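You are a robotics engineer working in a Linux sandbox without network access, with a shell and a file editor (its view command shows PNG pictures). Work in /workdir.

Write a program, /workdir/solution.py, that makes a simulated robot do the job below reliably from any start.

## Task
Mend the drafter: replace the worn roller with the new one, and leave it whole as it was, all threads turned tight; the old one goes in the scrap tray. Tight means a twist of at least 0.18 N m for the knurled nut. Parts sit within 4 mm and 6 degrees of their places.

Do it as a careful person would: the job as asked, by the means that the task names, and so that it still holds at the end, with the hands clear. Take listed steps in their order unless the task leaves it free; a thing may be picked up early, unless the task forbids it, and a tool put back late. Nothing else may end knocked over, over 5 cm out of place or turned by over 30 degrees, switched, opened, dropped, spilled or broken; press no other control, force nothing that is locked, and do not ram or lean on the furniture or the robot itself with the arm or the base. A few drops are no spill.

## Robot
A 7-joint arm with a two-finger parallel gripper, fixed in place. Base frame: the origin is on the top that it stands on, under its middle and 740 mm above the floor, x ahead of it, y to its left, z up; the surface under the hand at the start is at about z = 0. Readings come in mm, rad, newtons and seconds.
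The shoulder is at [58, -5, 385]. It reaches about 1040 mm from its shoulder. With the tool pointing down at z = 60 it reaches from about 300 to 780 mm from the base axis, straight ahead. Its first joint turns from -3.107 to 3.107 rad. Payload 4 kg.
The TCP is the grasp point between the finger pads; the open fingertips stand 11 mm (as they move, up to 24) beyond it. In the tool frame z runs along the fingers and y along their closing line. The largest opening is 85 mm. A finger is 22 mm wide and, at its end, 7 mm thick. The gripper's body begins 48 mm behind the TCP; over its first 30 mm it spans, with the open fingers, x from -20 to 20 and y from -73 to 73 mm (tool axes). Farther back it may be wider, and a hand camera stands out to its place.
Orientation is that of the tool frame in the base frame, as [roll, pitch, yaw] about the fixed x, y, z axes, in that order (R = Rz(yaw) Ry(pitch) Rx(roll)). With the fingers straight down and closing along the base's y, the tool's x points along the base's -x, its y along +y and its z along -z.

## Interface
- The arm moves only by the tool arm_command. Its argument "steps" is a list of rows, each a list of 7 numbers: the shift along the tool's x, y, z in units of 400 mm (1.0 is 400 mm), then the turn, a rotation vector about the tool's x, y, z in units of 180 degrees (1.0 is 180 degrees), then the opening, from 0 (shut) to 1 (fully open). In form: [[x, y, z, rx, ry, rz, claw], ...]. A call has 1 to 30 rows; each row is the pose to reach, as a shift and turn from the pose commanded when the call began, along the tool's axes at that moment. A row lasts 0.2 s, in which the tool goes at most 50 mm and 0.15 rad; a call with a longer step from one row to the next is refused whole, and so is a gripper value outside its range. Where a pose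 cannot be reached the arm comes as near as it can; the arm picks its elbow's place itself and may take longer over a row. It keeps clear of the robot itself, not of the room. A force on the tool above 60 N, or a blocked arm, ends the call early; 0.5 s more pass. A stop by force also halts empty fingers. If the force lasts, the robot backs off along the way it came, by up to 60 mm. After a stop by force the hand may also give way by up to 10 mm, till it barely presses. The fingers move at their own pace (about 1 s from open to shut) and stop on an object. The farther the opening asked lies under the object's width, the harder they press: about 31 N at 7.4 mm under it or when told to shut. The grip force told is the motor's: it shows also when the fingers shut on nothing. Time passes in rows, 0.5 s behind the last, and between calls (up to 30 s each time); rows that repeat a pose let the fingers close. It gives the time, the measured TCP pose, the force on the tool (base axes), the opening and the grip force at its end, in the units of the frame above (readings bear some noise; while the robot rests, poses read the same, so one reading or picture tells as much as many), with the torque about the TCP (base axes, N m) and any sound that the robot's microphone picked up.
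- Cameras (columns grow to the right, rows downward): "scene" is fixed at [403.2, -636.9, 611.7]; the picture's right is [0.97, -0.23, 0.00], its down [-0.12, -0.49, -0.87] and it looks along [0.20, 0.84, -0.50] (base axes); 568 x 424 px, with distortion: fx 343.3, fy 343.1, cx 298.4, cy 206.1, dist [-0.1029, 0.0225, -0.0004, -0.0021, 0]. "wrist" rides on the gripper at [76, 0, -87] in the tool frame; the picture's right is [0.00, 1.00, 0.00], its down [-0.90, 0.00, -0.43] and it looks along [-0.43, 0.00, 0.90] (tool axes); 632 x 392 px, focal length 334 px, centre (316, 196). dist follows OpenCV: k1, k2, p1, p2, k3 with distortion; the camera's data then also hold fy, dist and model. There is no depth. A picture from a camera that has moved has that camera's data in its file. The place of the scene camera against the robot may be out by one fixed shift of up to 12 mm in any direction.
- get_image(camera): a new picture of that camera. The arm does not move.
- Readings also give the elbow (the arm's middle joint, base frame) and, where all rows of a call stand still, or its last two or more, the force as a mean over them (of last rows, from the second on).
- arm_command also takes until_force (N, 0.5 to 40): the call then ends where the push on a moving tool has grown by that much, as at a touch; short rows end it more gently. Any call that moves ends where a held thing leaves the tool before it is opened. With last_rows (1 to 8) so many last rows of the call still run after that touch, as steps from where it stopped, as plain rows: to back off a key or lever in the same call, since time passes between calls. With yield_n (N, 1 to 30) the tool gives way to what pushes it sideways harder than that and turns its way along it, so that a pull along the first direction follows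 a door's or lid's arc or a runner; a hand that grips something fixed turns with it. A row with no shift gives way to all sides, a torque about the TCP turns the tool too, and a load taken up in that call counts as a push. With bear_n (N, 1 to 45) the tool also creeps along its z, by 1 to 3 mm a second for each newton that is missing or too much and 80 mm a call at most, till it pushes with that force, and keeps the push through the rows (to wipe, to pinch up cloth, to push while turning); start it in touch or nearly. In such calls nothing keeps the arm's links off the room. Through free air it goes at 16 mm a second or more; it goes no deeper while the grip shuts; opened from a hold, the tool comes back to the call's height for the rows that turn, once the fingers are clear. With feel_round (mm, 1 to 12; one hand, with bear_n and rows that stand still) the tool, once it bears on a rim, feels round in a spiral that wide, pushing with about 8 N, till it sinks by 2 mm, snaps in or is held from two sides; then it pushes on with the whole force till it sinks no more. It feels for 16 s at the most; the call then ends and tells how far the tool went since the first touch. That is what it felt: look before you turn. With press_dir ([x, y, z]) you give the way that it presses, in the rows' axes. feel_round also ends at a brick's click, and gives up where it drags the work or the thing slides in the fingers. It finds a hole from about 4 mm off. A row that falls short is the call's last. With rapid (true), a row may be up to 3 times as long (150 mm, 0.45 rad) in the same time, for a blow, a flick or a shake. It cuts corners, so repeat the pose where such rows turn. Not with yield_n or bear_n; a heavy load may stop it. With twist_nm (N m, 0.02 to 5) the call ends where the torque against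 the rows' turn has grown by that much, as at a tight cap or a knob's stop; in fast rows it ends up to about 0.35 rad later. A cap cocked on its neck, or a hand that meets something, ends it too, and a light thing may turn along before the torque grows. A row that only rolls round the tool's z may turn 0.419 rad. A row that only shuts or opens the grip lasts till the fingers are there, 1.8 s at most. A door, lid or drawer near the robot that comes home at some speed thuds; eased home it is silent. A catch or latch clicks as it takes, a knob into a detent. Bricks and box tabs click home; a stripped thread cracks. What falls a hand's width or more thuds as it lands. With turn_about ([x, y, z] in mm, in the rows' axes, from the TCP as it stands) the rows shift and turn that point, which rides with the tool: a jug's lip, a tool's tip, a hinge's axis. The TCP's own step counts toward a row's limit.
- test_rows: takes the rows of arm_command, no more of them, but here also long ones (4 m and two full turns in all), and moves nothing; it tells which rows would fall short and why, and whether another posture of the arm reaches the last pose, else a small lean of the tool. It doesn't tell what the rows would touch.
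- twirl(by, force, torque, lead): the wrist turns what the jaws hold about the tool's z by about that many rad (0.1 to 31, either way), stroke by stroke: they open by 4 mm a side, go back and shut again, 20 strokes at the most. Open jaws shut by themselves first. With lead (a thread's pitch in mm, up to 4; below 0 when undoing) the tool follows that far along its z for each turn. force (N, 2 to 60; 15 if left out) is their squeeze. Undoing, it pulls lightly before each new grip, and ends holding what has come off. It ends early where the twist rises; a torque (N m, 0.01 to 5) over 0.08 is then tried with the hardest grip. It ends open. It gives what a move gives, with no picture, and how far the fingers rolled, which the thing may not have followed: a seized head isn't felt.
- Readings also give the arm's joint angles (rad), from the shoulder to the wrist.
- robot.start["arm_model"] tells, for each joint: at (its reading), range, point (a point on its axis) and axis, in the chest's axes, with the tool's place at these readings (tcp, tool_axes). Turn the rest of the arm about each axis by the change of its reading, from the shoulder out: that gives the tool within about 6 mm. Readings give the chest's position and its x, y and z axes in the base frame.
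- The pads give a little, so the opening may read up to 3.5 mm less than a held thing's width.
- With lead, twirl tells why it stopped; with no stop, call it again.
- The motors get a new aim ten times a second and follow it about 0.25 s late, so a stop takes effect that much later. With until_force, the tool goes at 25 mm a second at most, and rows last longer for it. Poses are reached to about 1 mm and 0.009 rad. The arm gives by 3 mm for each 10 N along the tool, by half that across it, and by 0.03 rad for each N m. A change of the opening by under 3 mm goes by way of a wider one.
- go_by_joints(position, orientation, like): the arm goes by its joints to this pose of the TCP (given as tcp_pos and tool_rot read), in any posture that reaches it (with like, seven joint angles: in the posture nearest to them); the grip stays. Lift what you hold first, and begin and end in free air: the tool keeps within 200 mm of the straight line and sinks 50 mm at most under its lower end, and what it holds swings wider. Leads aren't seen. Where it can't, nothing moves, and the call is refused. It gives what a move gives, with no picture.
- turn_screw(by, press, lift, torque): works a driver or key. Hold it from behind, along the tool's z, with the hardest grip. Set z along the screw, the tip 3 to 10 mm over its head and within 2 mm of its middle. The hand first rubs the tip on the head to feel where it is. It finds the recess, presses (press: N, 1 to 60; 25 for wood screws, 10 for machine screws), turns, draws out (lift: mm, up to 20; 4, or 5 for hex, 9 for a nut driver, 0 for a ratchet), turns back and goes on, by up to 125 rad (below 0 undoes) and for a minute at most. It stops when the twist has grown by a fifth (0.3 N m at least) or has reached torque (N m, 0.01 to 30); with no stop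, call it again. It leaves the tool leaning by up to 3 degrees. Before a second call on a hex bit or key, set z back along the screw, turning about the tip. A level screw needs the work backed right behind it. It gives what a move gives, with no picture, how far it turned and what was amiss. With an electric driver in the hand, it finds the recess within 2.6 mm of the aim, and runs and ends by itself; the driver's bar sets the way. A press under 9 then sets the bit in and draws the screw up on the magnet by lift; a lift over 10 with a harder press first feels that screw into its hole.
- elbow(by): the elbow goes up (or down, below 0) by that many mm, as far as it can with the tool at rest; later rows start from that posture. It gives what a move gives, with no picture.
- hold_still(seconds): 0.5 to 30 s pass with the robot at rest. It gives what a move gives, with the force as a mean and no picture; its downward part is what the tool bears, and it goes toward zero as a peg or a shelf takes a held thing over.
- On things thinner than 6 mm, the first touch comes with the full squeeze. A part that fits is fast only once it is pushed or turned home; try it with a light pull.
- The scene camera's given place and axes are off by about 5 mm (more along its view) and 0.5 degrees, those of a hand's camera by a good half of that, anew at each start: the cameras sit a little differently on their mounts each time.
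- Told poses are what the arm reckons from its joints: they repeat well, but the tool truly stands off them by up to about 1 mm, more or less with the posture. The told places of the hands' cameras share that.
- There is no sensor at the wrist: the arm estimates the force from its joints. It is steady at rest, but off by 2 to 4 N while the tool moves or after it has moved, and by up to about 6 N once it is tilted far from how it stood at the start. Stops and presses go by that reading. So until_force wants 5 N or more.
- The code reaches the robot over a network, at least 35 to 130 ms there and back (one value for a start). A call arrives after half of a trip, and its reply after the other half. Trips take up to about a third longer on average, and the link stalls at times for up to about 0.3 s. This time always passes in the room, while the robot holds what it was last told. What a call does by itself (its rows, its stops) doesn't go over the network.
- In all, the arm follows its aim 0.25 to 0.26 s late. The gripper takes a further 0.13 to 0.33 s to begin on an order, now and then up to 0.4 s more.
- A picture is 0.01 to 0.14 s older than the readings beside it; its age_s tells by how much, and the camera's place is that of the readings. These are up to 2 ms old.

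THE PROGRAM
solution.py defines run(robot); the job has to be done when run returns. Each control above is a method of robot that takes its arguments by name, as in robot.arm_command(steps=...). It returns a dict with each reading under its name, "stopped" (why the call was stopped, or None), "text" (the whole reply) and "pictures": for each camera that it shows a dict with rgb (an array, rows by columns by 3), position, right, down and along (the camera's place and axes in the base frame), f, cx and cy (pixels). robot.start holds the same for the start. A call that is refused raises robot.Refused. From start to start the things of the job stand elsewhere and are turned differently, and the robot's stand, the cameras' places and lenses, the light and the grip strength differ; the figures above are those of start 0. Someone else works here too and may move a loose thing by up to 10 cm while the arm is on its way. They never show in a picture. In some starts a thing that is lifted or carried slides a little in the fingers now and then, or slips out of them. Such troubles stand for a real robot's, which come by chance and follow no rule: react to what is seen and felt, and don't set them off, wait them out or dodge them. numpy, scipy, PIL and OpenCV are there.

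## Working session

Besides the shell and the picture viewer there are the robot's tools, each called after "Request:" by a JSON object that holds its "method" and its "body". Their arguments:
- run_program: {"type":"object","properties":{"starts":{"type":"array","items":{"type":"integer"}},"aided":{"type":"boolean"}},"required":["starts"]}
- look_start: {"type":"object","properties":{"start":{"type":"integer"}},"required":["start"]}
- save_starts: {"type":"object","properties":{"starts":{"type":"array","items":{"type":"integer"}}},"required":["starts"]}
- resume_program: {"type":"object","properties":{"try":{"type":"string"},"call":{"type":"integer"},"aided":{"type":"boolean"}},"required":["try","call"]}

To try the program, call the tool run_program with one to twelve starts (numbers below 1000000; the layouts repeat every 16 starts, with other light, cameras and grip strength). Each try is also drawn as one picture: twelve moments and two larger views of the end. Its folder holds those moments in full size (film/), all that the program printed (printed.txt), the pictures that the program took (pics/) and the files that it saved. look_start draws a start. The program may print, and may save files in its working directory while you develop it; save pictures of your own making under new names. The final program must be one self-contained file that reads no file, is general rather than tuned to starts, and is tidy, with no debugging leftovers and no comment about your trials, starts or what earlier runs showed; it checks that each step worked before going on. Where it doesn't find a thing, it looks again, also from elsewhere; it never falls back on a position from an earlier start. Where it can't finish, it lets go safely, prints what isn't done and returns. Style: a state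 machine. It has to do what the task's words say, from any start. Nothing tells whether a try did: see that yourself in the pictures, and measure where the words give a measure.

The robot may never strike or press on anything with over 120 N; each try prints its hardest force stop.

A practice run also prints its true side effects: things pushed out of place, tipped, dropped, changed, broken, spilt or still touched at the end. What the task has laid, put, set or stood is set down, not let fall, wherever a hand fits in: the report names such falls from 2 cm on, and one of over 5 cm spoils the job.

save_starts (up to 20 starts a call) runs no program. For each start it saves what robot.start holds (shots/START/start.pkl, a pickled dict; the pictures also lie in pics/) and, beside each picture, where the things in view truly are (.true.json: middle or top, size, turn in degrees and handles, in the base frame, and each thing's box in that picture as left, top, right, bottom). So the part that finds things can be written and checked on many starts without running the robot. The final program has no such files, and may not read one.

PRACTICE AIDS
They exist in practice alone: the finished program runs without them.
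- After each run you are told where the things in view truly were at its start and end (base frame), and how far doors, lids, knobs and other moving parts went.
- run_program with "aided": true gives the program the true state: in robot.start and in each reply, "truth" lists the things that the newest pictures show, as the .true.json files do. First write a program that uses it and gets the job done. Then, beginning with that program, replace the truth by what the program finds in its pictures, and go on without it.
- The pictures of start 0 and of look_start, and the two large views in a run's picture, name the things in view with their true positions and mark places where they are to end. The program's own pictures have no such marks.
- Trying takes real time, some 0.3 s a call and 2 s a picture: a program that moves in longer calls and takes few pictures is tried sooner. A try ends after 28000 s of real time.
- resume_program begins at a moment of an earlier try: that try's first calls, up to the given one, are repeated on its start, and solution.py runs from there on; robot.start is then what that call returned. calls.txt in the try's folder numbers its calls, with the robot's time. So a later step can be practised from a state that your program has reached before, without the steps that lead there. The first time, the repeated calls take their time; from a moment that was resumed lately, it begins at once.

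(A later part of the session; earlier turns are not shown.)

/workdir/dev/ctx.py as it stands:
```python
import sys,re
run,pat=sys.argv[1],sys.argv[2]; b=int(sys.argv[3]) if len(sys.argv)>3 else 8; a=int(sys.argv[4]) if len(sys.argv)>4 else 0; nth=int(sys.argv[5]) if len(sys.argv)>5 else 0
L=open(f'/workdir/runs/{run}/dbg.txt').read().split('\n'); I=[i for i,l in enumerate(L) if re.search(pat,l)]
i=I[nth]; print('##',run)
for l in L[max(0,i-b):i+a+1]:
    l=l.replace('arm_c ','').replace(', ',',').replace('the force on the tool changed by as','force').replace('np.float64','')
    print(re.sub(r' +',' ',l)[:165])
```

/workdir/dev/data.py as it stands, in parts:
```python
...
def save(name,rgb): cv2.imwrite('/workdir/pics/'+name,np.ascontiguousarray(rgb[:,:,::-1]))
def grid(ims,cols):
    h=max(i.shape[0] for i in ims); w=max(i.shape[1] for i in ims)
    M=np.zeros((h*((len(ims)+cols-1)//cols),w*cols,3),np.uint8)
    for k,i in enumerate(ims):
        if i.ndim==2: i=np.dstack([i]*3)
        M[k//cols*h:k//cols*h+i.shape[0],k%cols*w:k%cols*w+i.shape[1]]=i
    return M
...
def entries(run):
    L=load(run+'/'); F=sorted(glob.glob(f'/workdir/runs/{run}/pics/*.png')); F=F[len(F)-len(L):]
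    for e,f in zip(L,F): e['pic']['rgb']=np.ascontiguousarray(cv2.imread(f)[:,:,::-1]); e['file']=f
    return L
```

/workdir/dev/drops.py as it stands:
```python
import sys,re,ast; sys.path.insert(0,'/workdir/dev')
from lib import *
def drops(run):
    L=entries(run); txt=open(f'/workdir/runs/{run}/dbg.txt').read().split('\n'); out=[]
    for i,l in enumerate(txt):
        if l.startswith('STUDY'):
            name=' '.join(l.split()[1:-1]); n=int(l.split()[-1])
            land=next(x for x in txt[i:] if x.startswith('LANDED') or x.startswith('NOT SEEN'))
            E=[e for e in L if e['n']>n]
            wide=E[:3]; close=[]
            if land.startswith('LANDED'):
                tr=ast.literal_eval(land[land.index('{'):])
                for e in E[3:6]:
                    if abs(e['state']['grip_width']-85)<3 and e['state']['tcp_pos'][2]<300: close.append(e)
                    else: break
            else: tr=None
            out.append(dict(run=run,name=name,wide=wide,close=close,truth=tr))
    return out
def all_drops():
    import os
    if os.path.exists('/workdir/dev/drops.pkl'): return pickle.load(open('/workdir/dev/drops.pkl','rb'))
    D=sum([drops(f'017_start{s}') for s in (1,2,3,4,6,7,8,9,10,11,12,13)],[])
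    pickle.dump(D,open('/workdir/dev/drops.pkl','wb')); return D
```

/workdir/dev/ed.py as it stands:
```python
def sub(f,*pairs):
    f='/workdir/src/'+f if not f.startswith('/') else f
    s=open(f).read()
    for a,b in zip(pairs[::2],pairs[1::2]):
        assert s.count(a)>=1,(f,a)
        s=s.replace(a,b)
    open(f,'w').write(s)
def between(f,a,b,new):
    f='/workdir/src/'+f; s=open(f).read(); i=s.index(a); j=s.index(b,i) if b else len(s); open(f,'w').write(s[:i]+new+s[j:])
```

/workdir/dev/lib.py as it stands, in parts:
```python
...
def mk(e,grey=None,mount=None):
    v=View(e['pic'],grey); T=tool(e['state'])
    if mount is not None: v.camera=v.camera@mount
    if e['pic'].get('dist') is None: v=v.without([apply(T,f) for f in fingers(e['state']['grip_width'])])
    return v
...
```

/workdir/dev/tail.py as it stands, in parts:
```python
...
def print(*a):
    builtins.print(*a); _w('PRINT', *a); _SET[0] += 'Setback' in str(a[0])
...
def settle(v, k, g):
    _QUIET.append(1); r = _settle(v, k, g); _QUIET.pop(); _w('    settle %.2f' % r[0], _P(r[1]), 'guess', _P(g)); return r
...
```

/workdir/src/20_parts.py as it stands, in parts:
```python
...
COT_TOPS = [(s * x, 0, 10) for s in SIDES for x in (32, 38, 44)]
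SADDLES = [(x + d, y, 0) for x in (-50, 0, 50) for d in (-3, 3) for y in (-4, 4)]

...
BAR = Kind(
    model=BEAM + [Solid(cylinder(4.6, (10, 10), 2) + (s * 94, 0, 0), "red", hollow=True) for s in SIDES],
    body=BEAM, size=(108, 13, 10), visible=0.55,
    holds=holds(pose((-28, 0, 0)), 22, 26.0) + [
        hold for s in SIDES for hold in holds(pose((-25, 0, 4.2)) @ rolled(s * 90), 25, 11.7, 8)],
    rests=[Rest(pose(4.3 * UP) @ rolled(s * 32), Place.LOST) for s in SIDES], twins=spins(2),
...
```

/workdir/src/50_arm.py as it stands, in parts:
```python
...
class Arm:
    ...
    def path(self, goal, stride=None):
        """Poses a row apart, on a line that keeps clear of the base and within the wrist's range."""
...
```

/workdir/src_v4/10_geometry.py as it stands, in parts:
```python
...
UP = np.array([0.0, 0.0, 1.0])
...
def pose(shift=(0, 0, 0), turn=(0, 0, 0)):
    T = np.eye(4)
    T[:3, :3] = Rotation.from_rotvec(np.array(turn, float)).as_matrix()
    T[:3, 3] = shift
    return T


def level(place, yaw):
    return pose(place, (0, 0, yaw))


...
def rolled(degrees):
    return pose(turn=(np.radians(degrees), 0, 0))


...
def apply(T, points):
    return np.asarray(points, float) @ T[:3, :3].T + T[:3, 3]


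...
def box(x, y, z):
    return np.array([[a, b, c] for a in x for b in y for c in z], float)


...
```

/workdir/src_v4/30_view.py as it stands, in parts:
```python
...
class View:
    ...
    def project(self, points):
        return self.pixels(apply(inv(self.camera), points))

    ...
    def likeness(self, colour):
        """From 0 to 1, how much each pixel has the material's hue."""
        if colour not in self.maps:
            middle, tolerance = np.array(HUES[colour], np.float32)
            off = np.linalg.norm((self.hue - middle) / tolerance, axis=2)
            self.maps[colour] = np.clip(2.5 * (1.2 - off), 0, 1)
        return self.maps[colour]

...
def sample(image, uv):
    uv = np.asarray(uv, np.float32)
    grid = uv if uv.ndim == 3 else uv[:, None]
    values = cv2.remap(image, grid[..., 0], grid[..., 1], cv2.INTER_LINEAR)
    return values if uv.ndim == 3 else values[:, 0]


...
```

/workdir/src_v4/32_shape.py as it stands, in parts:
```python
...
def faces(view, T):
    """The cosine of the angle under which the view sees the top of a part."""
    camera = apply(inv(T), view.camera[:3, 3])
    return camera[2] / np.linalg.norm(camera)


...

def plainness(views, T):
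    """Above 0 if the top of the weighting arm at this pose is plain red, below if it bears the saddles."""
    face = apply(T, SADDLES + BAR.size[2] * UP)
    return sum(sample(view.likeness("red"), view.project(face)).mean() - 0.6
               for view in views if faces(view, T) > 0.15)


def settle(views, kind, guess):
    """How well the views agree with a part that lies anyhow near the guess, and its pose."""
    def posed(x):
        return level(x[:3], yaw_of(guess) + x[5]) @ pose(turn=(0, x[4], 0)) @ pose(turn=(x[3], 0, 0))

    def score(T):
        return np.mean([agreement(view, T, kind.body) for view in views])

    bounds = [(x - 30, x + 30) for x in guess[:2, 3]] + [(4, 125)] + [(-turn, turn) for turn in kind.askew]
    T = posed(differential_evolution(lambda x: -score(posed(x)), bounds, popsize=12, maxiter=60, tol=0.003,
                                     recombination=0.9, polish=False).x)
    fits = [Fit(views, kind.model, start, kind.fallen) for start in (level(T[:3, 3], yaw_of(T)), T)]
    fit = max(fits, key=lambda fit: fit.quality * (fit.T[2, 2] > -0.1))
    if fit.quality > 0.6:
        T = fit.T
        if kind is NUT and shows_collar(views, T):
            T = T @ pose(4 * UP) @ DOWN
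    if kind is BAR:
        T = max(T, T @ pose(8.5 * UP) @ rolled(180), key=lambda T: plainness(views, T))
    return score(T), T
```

```bash
cd /workdir; python3 dev/ctx.py 020_start58 "SEAT new" 0 62 0 | grep -v -E "agree|fit 1" | cut -c1-140; python3 dev/ctx.py 020_start58 "near nut bore" 16 0 0 | cut -c1-130
```

```text
## 020_start58
===== SEAT new roller call 334
 grasp (122.6 -272.3 37.0 | 0.0 0.6 90.8) rel (0.0 0.0 15.0 | 0.0 -0.0 0.0) hits 0
335 t678 n13 [121.5,-272.7,160.1] roll -0.20 tilt 0.011 F [0.1,-1.6,-0.3] M -0.07 w 27.6 0.0 
336 pic wrist 
 sight new roller (122.9 -272.0 21.6 | -0.0 -0.4 -89.1) lift 0.0
337 t680 n3 [122.7,-271.8,72.7] roll -0.21 tilt 0.009 F [-0.6,-0.6,-0.8] M -0.09 w 27.6 0.0 
338 pic wrist 
 sight new roller (122.7 -272.1 21.8 | -0.0 -0.3 -89.1) lift 0.0
339 t682 n4 uf [122.7,-271.8,66.9] roll -0.21 tilt 0.002 F [0.9,0.2,0.2] M -0.02 w 27.6 0.1 
340 t684 n14 uf [122.9,-272.5,56.5] roll -0.21 tilt 0.007 F [1.5,-0.4,1.1] M -0.05 w 27.6 0.2 stopped in row 7: force much a 
341 t685 n9 uf [122.9,-272.3,56.5] roll -0.21 tilt 0.007 F [1.4,0.4,0.9] M -0.1 w 27.6 0.0 stopped in row 3: force much a 
PRINT Setback (fit the new roller): something is in the way of the fingers at the new roller
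342 t686 n3 [123.0,-272.5,56.5] roll -0.21 tilt 0.007 F [1.4,0.4,0.4] M -0.12 w 27.6 0.1 
343 t688 n4 [123.3,-272.4,160.0] roll -0.21 tilt 0.007 F [-0.2,0.9,0.2] M -0.15 w 27.6 0.0 
===== SEAT new roller call 343
 grasp (123.4 -313.0 37.1 | 0.0 0.3 90.9) rel (-41.0 0.0 15.0 | 0.0 -0.0 0.0) hits 0
344 t689 n2 [123.0,-313.0,160.1] roll -0.18 tilt 0.007 F [0.1,0.9,1.1] M -0.12 w 40.8 0.1 
345 pic wrist 
 sight new roller (122.8 -271.5 21.1 | -0.0 -0.5 -89.1) lift 0.0
346 t691 n3 [123.1,-312.1,72.1] roll -0.19 tilt 0.008 F [0.5,0.7,1.9] M 0.03 w 40.8 0.0 
347 pic wrist 
 sight new roller (122.7 -271.8 21.7 | -0.0 -0.1 -89.1) lift 0.0
348 t692 n4 uf [123.5,-312.9,66.7] roll -0.19 tilt 0.003 F [1.2,0.2,2.6] M 0.07 w 40.8 0.1 
349 t694 n13 uf [123.4,-313.1,55.2] roll -0.19 tilt 0.002 F [0.2,0.4,2.5] M -0.07 w 40.8 0.4 stopped in row 8: force much a 
350 t696 n9 uf [123.2,-313.0,55.2] roll -0.19 tilt 0.002 F [0.9,-0.3,2.0] M -0.03 w 40.8 0.4 stopped in row 3: force much a 
PRINT Setback (fit the new roller): something is in the way of the fingers at the new roller
351 t697 n3 [123.1,-313.0,55.2] roll -0.19 tilt 0.003 F [0.9,-0.4,1.7] M -0.06 w 40.8 0.3 
352 t698 n4 [123.6,-313.3,159.8] roll -0.19 tilt 0.003 F [1.1,1.7,-1.2] M -0.16 w 40.8 0.0 
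===== SEAT new roller call 352
 grasp (123.8 -237.3 35.1 | 7.8 -25.7 87.5) rel (34.4 0.0 13.5 | 0.0 -26.0 0.0) hits 0
353 t700 n5 [128.5,-237.1,160.4] roll -0.29 tilt 0.468 F [-0.1,-1.8,0.5] M -0.04 w 40.8 0.0 
354 pic wrist 
 sight new roller (123.0 -272.2 21.5 | -0.0 -0.5 -89.1) lift 0.0
355 t702 n3 [127.8,-236.8,70.1] roll -0.29 tilt 0.466 F [-0.2,-0.5,0.7] M -0.01 w 40.8 0.0 
356 pic wrist 
 sight new roller (123.0 -272.9 22.3 | -0.0 -0.5 -89.1) lift 0.0
357 t703 n4 uf [128.1,-238.3,65.2] roll -0.30 tilt 0.455 F [0.6,-0.7,0.5] M 0.01 w 40.8 0.2 
358 t707 n14 uf [124.3,-238.7,35.0] roll -0.27 tilt 0.464 F [0.1,-0.6,0.1] M 0.06 w 40.8 0.1 
359 t709 n3 [124.1,-238.7,35.3] roll -0.27 tilt 0.464 F [0.0,-0.4,0.5] M 0.01 w 28.1 37.0 
360 t712 n13 uf [124.1,-239.0,64.6] roll -0.27 tilt 0.466 F [-1.4,-0.3,-2.2] M -0.24 w 28.1 37.1 
361 t716 n18 [106.7,-557.2,122.9] roll -1.33 tilt 0.448 F [1.0,1.8,0.1] M -0.13 w 28.1 37.3 
362 pic wrist true in hand roller [34.5 -0.4 -3.4] tilt 7
 grip (35.5 -1.0 -2.7 | 0.1 26.0 0.1)
363 t718 n2 [105.5,-558.6,113.8] roll -1.33 tilt 0.457 F [1.8,-0.3,-0.4] M 0.0 w 28.1 37.4 
364 pic wrist true in hand roller [34.6 -0.3 -2.7] tilt 7
## 020_start58
529 t1001 n3 [45.5,-479.0,117.0] roll 1.22 tilt 0.004 F [-1.0,2.5,1.7] M -0.1 w 43.6 0.1 
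530 t1002 n2 [44.0,-479.4,117.0] roll 1.22 tilt 0.004 F [0.4,1.8,1.3] M -0.13 w 43.6 0.0 
531 t1004 n3 [44.1,-478.7,117.1] roll 1.23 tilt 0.008 F [0.8,3.5,1.9] M -0.17 w 29.1 36.7 
532 t1006 n3 [44.1,-478.7,117.1] roll 1.20 tilt 0.009 F [0.3,4.4,2.7] M 0.35 w 29.1 36.5 
533 t1007 n3 [44.3,-478.7,117.0] roll 1.15 tilt 0.005 F [0.4,3.5,1.2] M 0.26 w 29.6 37.0 
534 t1008 n3 [44.7,-478.9,116.9] roll 1.10 tilt 0.008 F [0.4,3.4,2.0] M 0.26 w 29.6 36.9 
535 t1009 n3 [45.2,-479.3,116.9] roll 1.05 tilt 0.009 F [1.5,3.9,1.8] M 0.28 w 29.6 37.1 
536 t1010 n3 [45.0,-479.1,116.9] roll 1.01 tilt 0.007 F [2.7,4.2,1.9] M 0.28 w 30.0 36.0 
537 t1012 n3 [43.8,-479.9,116.9] roll 1.00 tilt 0.008 F [1.7,2.2,1.7] M -0.01 w 44.0 0.0 
538 t1013 n2 [44.3,-480.1,146.9] roll 1.00 tilt 0.003 F [-0.4,1.7,1.0] M -0.11 w 44.0 0.1 
539 t1014 n2 [43.7,-480.3,159.8] roll 1.00 tilt 0.003 F [0.4,1.5,-1.2] M -0.2 w 44.0 0.2 
540 pic wrist 
 fit 1 v ['dark','gold','red','teal'] q0.75 (74.6 -569.0 -0.9 | 0.1 0.1 -71.6) d (0.2 0.1 -0.1 | 0.0 0.0 -0.0) 
 fit 1 v ['gold'] q0.88 (44.8 -480.0 97.0 | 0.1 0.1 -71.6) d (-0.0 0.0 -3.3 | -0.0 0.0 0.0) 
 agree gold 0.74
 sight near nut (44.8 -480.0 97.2 | 0.1 0.1 -71.6) lift 0.0
PRINT The near nut bore a twist of 0.28 N m.
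```

```bash
cd /workdir; cat > dev/t_plain.py <<'E'
from lib import *
L=entries('020_start8'); E=[e for e in L if e['n'] in (345,347,349)]
V=[mk(e,e['grey'],e['mount']) for e in E]
T=pose((166.3,429.2,16.5)); T[:3,:3]=Rotation.from_euler('xyz',(-76.3,-2.7,-140.7),degrees=True).as_matrix()
ims=[]
for v in V:
    im=cv2.resize(np.clip(v.rgb,0,255).astype(np.uint8),None,fx=1,fy=1)
    for TT,col in ((T,(0,255,0)),(T@pose(8.5*UP)@rolled(180),(255,255,0))):
        face=apply(TT,SADDLES+BAR.size[2]*UP)
        print(col,'faces %.2f'%faces(v,TT),'red %.2f'%sample(v.likeness('red'),v.project(face)).mean())
        if faces(v,TT)>0.15:
            for q in v.project(face): cv2.circle(im,tuple(np.round(q).astype(int)),1,col,-1)
    ims.append(im)
save('plain.png',grid(ims,2))
E
cd dev; python3 t_plain.py
```

```text
(0, 255, 0) faces -0.02 red 0.89
(255, 255, 0) faces 0.05 red 0.86
(0, 255, 0) faces 0.06 red 0.44
(255, 255, 0) faces -0.03 red 1.00
(0, 255, 0) faces 0.49 red 0.34
(255, 255, 0) faces -0.47 red 1.00
```

View /workdir/pics/plain.png

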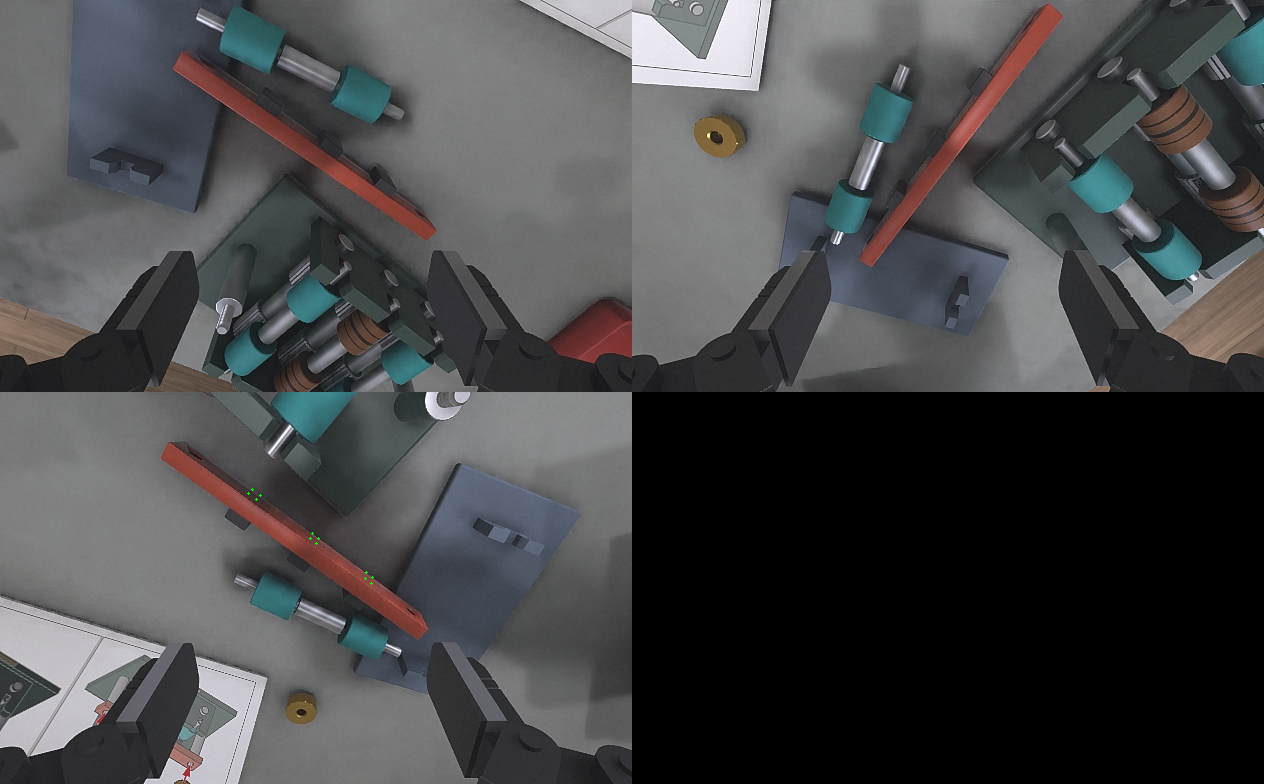

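```bash
cd /workdir; cat > dev/t_plain.py <<'E'
from drops import *
import re
C=[]
for d in all_drops():
    if d['name']=='weighting arm' and d['truth'] and d['close']: C.append((d['run'],d['close'],d['truth']))
for run in ['020_start%d'%s for s in (8,60,58,59,2,5)]+['019_start%d'%s for s in (1,6,56)]:
    L=entries(run); txt=open(f'/workdir/runs/{run}/dbg.txt').read().split('\n')
    for i,l in enumerate(txt):
        if 'settle' in l and "['red']" in txt[i-1]:
            n=max(int(x.split()[0]) for x in txt[:i] if re.match(r'\d+ pic',x)); E=[e for e in L if e['n']<=n][-3:]
            tr=[t for t in E[-1]['truth'] if t['name']=='weighting arm']
            if tr: C.append((run,E,tr[0]))
def saddles(views,T):
    xs=np.arange(-75,76,25); out=[]
    for v in views:
        light=np.array([sample(v.light,v.project(apply(T,box((x-4,x,x+4),(-6,0,6),(-7,))))).mean() for x in xs])
        out.append(np.median((light[:-1:2]+light[2::2])/2-light[1::2]))
    return np.array(out)
res=[]
for run,E,tr in C:
    V=[mk(e,e['grey'],e['mount']) for e in E]
    s,T=settle(V,BAR,level((*tr['centre'][:2],13),np.radians(tr.get('turn',tr.get('turned',0)))))
    F=T@pose(8.5*UP)@rolled(180)
    if np.linalg.norm(F[:3,3]-tr['centre'])<np.linalg.norm(T[:3,3]-tr['centre']): T,F,w=F,T,'WRONG'
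    else: w=''
    print(run,'tilt',tr['tilt'],'%.2f'%s,'err %.1f'%np.linalg.norm(T[:3,3]-tr['centre']),'zz %.2f'%T[2,2],'true',saddles(V,T),'flip',saddles(V,F),w)
E
cd dev; python3 - <<'E'
from drops import *
print([d['truth'] for d in all_drops() if d['name']=='weighting arm'][0])
E
python3 t_plain.py
```

```text
{'name': 'weighting arm', 'centre': [433.0, -146.0, 10.0], 'size': [216.0, 26.0, 20.0], 'yaw': -30.0, 'tilt': 0, 'foot_top_z': [0.0, 20.0]}
017_start1 tilt 0 0.47 err 24.8 zz 0.78 true [0.07 0.06 0.06] flip [-0.01 -0.01  0.01] 
017_start2 tilt 25 0.08 err 83.3 zz 0.67 true [-0.31 -0.32 -0.03] flip [-0.01 -0.04 -0.03] WRONG
017_start3 tilt 27 0.19 err 61.0 zz -0.68 true [ 0.33 -0.28 -0.  ] flip [ 0.03 -0.22  0.06] 
017_start4 tilt 90 0.81 err 1.9 zz -0.00 true [ 0.06 -0.19  0.03] flip [0.01 0.03 0.01] 
017_start6 tilt 22 0.92 err 1.6 zz 0.92 true [ 0.02 -0.    0.01] flip [ 0.02  0.01 -0.  ] 
017_start7 tilt 90 0.66 err 5.1 zz -0.66 true [-0.13  0.07  0.21] flip [ 0.   -0.04  0.1 ] WRONG
017_start8 tilt 90 0.42 err 17.5 zz -0.33 true [ 0.03 -0.   -0.02] flip [ 0.03 -0.01 -0.01] 
017_start9 tilt 0 0.92 err 1.6 zz 1.00 true [-0.    0.01  0.03] flip [0.05 0.03 0.04] 
017_start10 tilt 90 0.11 err 24.2 zz 0.83 true [0.42 0.21 0.47] flip [ 0.35 -0.14  0.11] WRONG
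017_start11 tilt 0 0.22 err 45.9 zz -0.82 true [-0.35  0.15  0.04] flip [-0.14 -0.09 -0.24] 
017_start12 tilt 0 0.82 err 1.0 zz 1.00 true [ 0.01 -0.03 -0.01] flip [-0.01 -0.02 -0.02] 
017_start13 tilt 3 0.88 err 1.4 zz 1.00 true [0.01 0.02 0.03] flip [0.02 0.04 0.03] 
020_start8 tilt 89 0.25 err 15.6 zz -0.73 true [-0.03  0.09  0.04] flip [ 0.05 -0.02  0.21] 
020_start8 tilt 90 0.10 err 31.8 zz 0.57 true [ 0.07  0.04 -0.01] flip [ 0.02  0.05 -0.13] WRONG
020_start60 tilt 90 0.83 err 0.8 zz -0.00 true [0.28 0.31 0.23] flip [-0.02 -0.18 -0.11] 
020_start58 tilt 112 0.08 err 31.2 zz 0.80 true [-0.01  0.01 -0.13] flip [-0.13  0.05  0.13] WRONG
020_start58 tilt 90 0.07 err 54.7 zz 0.06 true [ 0.01 -0.17 -0.01] flip [-0.5   0.12 -0.  ] 
020_start58 tilt 0 0.08 err 118.3 zz 0.79 true [-0.07  0.    0.09] flip [-0.01 -0.07 -1.45] WRONG
020_start59 tilt 90 0.89 err 0.7 zz -0.01 true [0.43 0.2  0.1 ] flip [-0.01 -0.08  0.  ] 
020_start59 tilt 0 0.92 err 1.8 zz 1.00 true [ 0.01  0.15 -0.  ] flip [-0.    0.1   0.01] 
020_start2 tilt 180 0.13 err 40.4 zz -0.48 true [0.03 0.01 0.02] flip [ 0.03  0.   -0.  ] 
020_start5 tilt 0 0.09 err 86.8 zz 0.72 true [-0.   -0.01  0.03] flip [-0.01 -0.03  0.13] WRONG
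019_start1 tilt 0 0.92 err 2.2 zz 1.00 true [-0.01 -0.    0.01] flip [-0.   -0.01 -0.01] 
019_start6 tilt 0 0.93 err 1.9 zz 1.00 true [ 0.   -0.01 -0.01] flip [-0.   -0.02 -0.01] 
019_start56 tilt 0 0.10 err 92.1 zz 0.88 true [-0.02 -0.04 -0.01] flip [ 0.01 -0.01 -0.06] WRONG
```

```bash
cd /workdir/dev; sed -i "s/tr.get('turn',tr.get('turned',0))/tr['yaw']/" t_plain.py; python3 t_plain.py
```

```text
017_start1 tilt 0 0.67 err 36.1 zz 0.99 true [ 0.02 -0.02  0.03] flip [-0.   -0.06 -0.  ] 
017_start2 tilt 25 0.94 err 2.2 zz 0.91 true [ 0.01  0.02 -0.  ] flip [-0.01 -0.02 -0.02] 
017_start3 tilt 27 0.88 err 1.5 zz 0.90 true [-0.   -0.02 -0.02] flip [-0.01 -0.02  0.07] 
017_start4 tilt 90 0.83 err 3.1 zz 0.06 true [ 0.05 -0.21  0.01] flip [0.   0.02 0.01] 
017_start6 tilt 22 0.92 err 1.6 zz 0.92 true [ 0.02 -0.    0.01] flip [ 0.02  0.01 -0.  ] 
017_start7 tilt 90 0.88 err 1.1 zz 0.01 true [-0.07  0.19  0.11] flip [ 0.06 -0.02  0.1 ] 
017_start8 tilt 90 0.82 err 2.4 zz -0.11 true [0.22 0.22 0.05] flip [0.1  0.04 0.02] 
017_start9 tilt 0 0.92 err 1.6 zz 1.00 true [-0.    0.01  0.03] flip [0.05 0.03 0.04] 
017_start10 tilt 90 0.86 err 3.6 zz -0.01 true [ 0.03  0.   -0.09] flip [-0.1  -0.24  0.1 ] 
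017_start11 tilt 0 0.87 err 20.3 zz 1.00 true [0.01 0.03 0.01] flip [0.03 0.06 0.03] 
017_start12 tilt 0 0.82 err 1.0 zz 1.00 true [ 0.01 -0.03 -0.01] flip [-0.01 -0.02 -0.02] 
017_start13 tilt 3 0.88 err 1.4 zz 1.00 true [0.01 0.02 0.03] flip [0.02 0.04 0.03] 
020_start8 tilt 89 0.83 err 3.9 zz 0.24 true [0.24 0.01 0.11] flip [ 0.03  0.02 -0.02] WRONG
020_start8 tilt 90 0.82 err 1.0 zz -0.00 true [0.07 0.12 0.26] flip [0.01 0.01 0.02] 
020_start60 tilt 90 0.83 err 0.9 zz -0.00 true [0.29 0.31 0.23] flip [-0.02 -0.18 -0.11] 
020_start58 tilt 112 0.82 err 1.6 zz -0.39 true [0.58 0.33 0.39] flip [-0.02  0.03 -0.07] 
020_start58 tilt 90 0.87 err 1.4 zz -0.00 true [0.48 0.4  0.27] flip [-0.01 -0.11 -0.03] 
020_start58 tilt 0 0.93 err 1.8 zz 1.00 true [-0.01  0.07 -0.05] flip [-0.05 -0.01 -0.03] 
020_start59 tilt 90 0.89 err 0.7 zz -0.01 true [0.43 0.2  0.1 ] flip [-0.01 -0.08  0.  ] 
020_start59 tilt 0 0.92 err 1.8 zz 1.00 true [ 0.01  0.15 -0.  ] flip [-0.    0.1   0.01] 
020_start2 tilt 180 0.70 err 2.1 zz -1.00 true [0.24 0.31 0.31] flip [ 0.59  0.27 -0.01] 
020_start5 tilt 0 0.93 err 1.8 zz 1.00 true [-0.02  0.    0.  ] flip [-0.08  0.01  0.02] 
019_start1 tilt 0 0.92 err 2.2 zz 1.00 true [-0.01 -0.    0.01] flip [ 0.   -0.01 -0.01] 
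019_start6 tilt 0 0.93 err 1.9 zz 1.00 true [ 0.   -0.01 -0.01] flip [-0.   -0.02 -0.01] 
019_start56 tilt 0 0.95 err 1.6 zz 1.00 true [-0.02 -0.01 -0.02] flip [-0.01 -0.01 -0.  ] 
```

```bash
cd /workdir; python3 - <<'E'
import sys; sys.path.insert(0,'dev')
from ed import *
between('32_shape.py','def plainness','def settle','''def right_way_up(views, T):
    """The evidence that the weighting arm at this pose is plain on top and has its dark saddles below."""
    total = 0.0
    for view in views:
        top = sample(view.likeness("red"), view.project(apply(T, SADDLES + BAR.size[2] * UP))).mean()
        saddles, beside = (sample(view.light, view.project(apply(T, SADDLES + (x, 0, -7)))).mean() for x in (0, 25))
        total += max(0.0, faces(view, T)) * (top - 0.6) + max(0.0, beside - saddles)
    return total


''')
sub('32_shape.py','plainness(views, T))','right_way_up(views, T))')
sub('20_parts.py','SADDLES = [(x + d, y, 0) for x in (-50, 0, 50) for d in (-3, 3) for y in (-4, 4)]','SADDLES = box((-53, -47, -3, 3, 47, 53), (-4, 4), [0])')
sub('/workdir/dev/t_plain.py',"'true',saddles(V,T),'flip',saddles(V,F)","'true %.2f flip %.2f'%(right_way_up(V,T),right_way_up(V,F))")
E
cd dev; python3 t_plain.py
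```

```text
017_start1 tilt 0 0.71 err 2.4 zz 1.00 true 1.22 flip 0.06 
017_start2 tilt 25 0.94 err 2.2 zz 0.91 true 1.02 flip 0.00 
017_start3 tilt 27 0.87 err 1.5 zz 0.90 true 0.76 flip 0.00 
017_start4 tilt 90 0.81 err 2.3 zz -0.00 true 0.25 flip -0.24 
017_start6 tilt 22 0.92 err 1.6 zz 0.92 true 1.05 flip 0.01 
017_start7 tilt 90 0.88 err 1.1 zz 0.01 true 0.44 flip -0.08 
017_start8 tilt 90 0.82 err 2.4 zz -0.10 true 0.78 flip -0.02 
017_start9 tilt 0 0.92 err 1.6 zz 1.00 true 1.10 flip 0.00 
017_start10 tilt 90 0.86 err 3.6 zz -0.01 true 0.39 flip -0.23 
017_start11 tilt 0 0.86 err 18.4 zz 1.00 true 1.14 flip 0.04 
017_start12 tilt 0 0.82 err 1.0 zz 1.00 true 1.09 flip 0.00 
017_start13 tilt 3 0.88 err 1.3 zz 1.00 true 1.18 flip 0.04 
020_start8 tilt 89 0.83 err 3.9 zz 0.24 true 0.07 flip 0.08 WRONG
020_start8 tilt 90 0.85 err 2.5 zz 0.13 true 0.30 flip -0.12 
020_start60 tilt 90 0.83 err 0.8 zz -0.00 true 0.63 flip -0.14 
020_start58 tilt 112 0.82 err 1.5 zz -0.39 true 1.07 flip -0.70 
020_start58 tilt 90 0.88 err 1.4 zz -0.00 true 0.83 flip -0.25 
020_start58 tilt 0 0.93 err 1.8 zz 1.00 true 1.14 flip 0.00 
020_start59 tilt 90 0.86 err 16.3 zz -0.01 true 0.32 flip 0.13 
020_start59 tilt 0 0.92 err 1.8 zz 1.00 true 1.15 flip 0.00 
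020_start2 tilt 180 0.70 err 2.1 zz -1.00 true 0.97 flip -0.45 
020_start5 tilt 0 0.93 err 1.8 zz 1.00 true 1.15 flip 0.03 
019_start1 tilt 0 0.92 err 2.2 zz 1.00 true 1.16 flip 0.00 
019_start6 tilt 0 0.93 err 1.9 zz 1.00 true 1.14 flip 0.00 
019_start56 tilt 0 0.95 err 1.7 zz 1.00 true 1.18 flip 0.03 
```

```bash
cd /workdir; python3 dev/ctx.py 020_start62 "was blocked" 9 0 1 | cut -c1-150; for s in 5 8 62; do python3 dev/ctx.py 020_start$s "aside the near nut\): the near nut is not" 7 0 0 | cut -c1-130; done; for s in 58 3; do python3 dev/ctx.py 020_start$s "injection: the near nut is not" 7 0 0 | cut -c1-130; done
```

```text
## 020_start62
300 pic wrist 
301 t592 n12 [641.2,119.3,390.2] roll 0.01 tilt 0.008 F [-2.2,1.1,-1.5] M -0.07 w 84.8 0.0 
302 pic wrist 
303 t596 n12 [641.4,119.9,389.4] roll 1.56 tilt 0.003 F [-1.1,1.8,-0.9] M -0.05 w 84.8 0.0 
304 pic wrist 
 matches ['0.33@624,515','0.33@582,530','0.33@657,503']
305 t598 n9 [568.0,464.2,259.2] roll 1.57 tilt 0.003 F [-1.1,0.3,0.4] M 0.1 w 85.3 1.2 
306 pic wrist 
307 t602 n12 [513.0,410.4,266.0] roll 0.27 tilt 0.276 F [-1.1,2.0,-1.3] M 0.03 w 84.8 0.0 stopped in row 12: the arm was blocked (hand on something ou
PRINT Setback (find the weighting arm): a move ended early: stopped in row 12: the arm was blocked (hand on something outside); the commanded pose is 
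## 020_start5
 agree gold 0.43
 sight near nut (201.9 294.2 7.5 | -179.4 -0.3 -122.8) lift 6.0
142 t296 n20 uf [202.2,301.9,110.9] roll 0.39 tilt 0.536 F [-0.3,2.1,0.3] M 0.16 w 43.2 0.0 
143 t301 n20 uf [201.8,302.2,62.2] roll 0.39 tilt 0.537 F [0.4,1.5,0.8] M 0.04 w 43.2 0.0 
144 t302 n1 uf [201.8,302.3,62.4] roll 0.39 tilt 0.536 F [0.1,1.4,0.6] M 0.03 w 43.2 0.1 
145 pic wrist nut[172,341,8] t180
 agree gold 0.00
PRINT Setback (set aside the near nut): the near nut is not where it should be
## 020_start8
 lower gap 2.6344476831119117 off (-0.6 0.4 2.6 | 0.2 0.3 -0.2)
188 t387 n3 [-3.8,476.1,24.3] roll -1.71 tilt 1.045 F [-1.6,0.8,-1.0] M -0.03 w 44.1 0.0 
189 t388 n2 [-3.9,476.8,54.6] roll -1.71 tilt 1.044 F [0.2,0.2,-1.5] M -0.16 w 44.1 0.0 
190 t389 n4 [-3.7,476.1,160.2] roll -1.71 tilt 1.044 F [-0.9,-0.3,-2.3] M -0.01 w 44.1 0.1 
191 pic wrist nut[11,476,8] t0
 fit 1 v ['gold'] q0.53 (10.0 476.0 8.1 | -0.0 -0.0 -180.0) d (0.1 0.5 0.1 | -0.0 -0.0 0.0) 
 agree gold 0.11
PRINT Setback (set aside the near nut): the near nut is not where it should be
## 020_start62
 lower gap 0.2751264179750166 off (-0.4 0.8 0.3 | 0.2 -0.0 -0.2)
147 t296 n3 [627.7,-45.5,22.4] roll 1.65 tilt 1.047 F [-1.3,-1.8,-0.7] M -0.31 w 43.3 0.1 
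148 t298 n2 [628.1,-46.3,52.7] roll 1.65 tilt 1.045 F [-2.0,-0.7,-1.7] M -0.42 w 43.3 0.2 
149 t299 n4 [627.4,-46.0,159.8] roll 1.65 tilt 1.045 F [-1.5,-2.4,-2.3] M -0.55 w 43.3 0.1 
150 pic wrist nut[628,-32,8] t0
 fit 1 v ['gold'] q0.60 (628.4 -32.6 8.2 | 0.0 0.0 -90.0) d (1.9 1.4 0.2 | 0.0 0.0 0.0) 
 agree gold 0.11
PRINT Setback (set aside the near nut): the near nut is not where it should be
## 020_start58
95 pic wrist nut[33,-394,8] t0
 agree gold 0.81
 sight near nut (33.7 -395.2 7.9 | 0.0 -0.0 150.0) lift 6.0
96 t207 n20 uf [25.9,-395.2,110.0] roll -1.48 tilt 0.524 F [1.7,1.0,1.2] M 0.06 w 43.6 0.0 
97 t212 n20 uf [25.7,-395.3,63.5] roll -1.48 tilt 0.524 F [-0.9,0.2,0.6] M 0.08 w 43.6 0.0 
98 pic wrist 
 agree gold 0.00
PRINT injection: the near nut is not where it should be
## 020_start3
109 t214 n9 uf [367.8,56.0,23.7] roll -1.23 tilt 1.038 F [-2.0,-0.3,1.4] M 0.5 w 28.9 30.8 stopped in row 4: force much a 
 lower gap 1.0047173056612113 off (-1.0 -5.8 14.1 | 0.1 -0.5 -0.3)
110 t216 n3 [368.3,55.7,24.8] roll -1.23 tilt 1.049 F [-2.1,0.4,2.0] M 0.42 w 43.2 0.1 
111 t217 n2 [368.4,52.2,54.5] roll -1.21 tilt 1.056 F [-1.0,0.7,2.0] M 0.32 w 43.2 0.1 
112 t218 n4 [368.3,52.5,160.3] roll -1.22 tilt 1.054 F [-0.1,-1.8,2.1] M 0.16 w 43.2 0.1 
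113 pic wrist nut[378,38,15] t90
 agree gold -0.06
PRINT injection: the near nut is not where it should be
```

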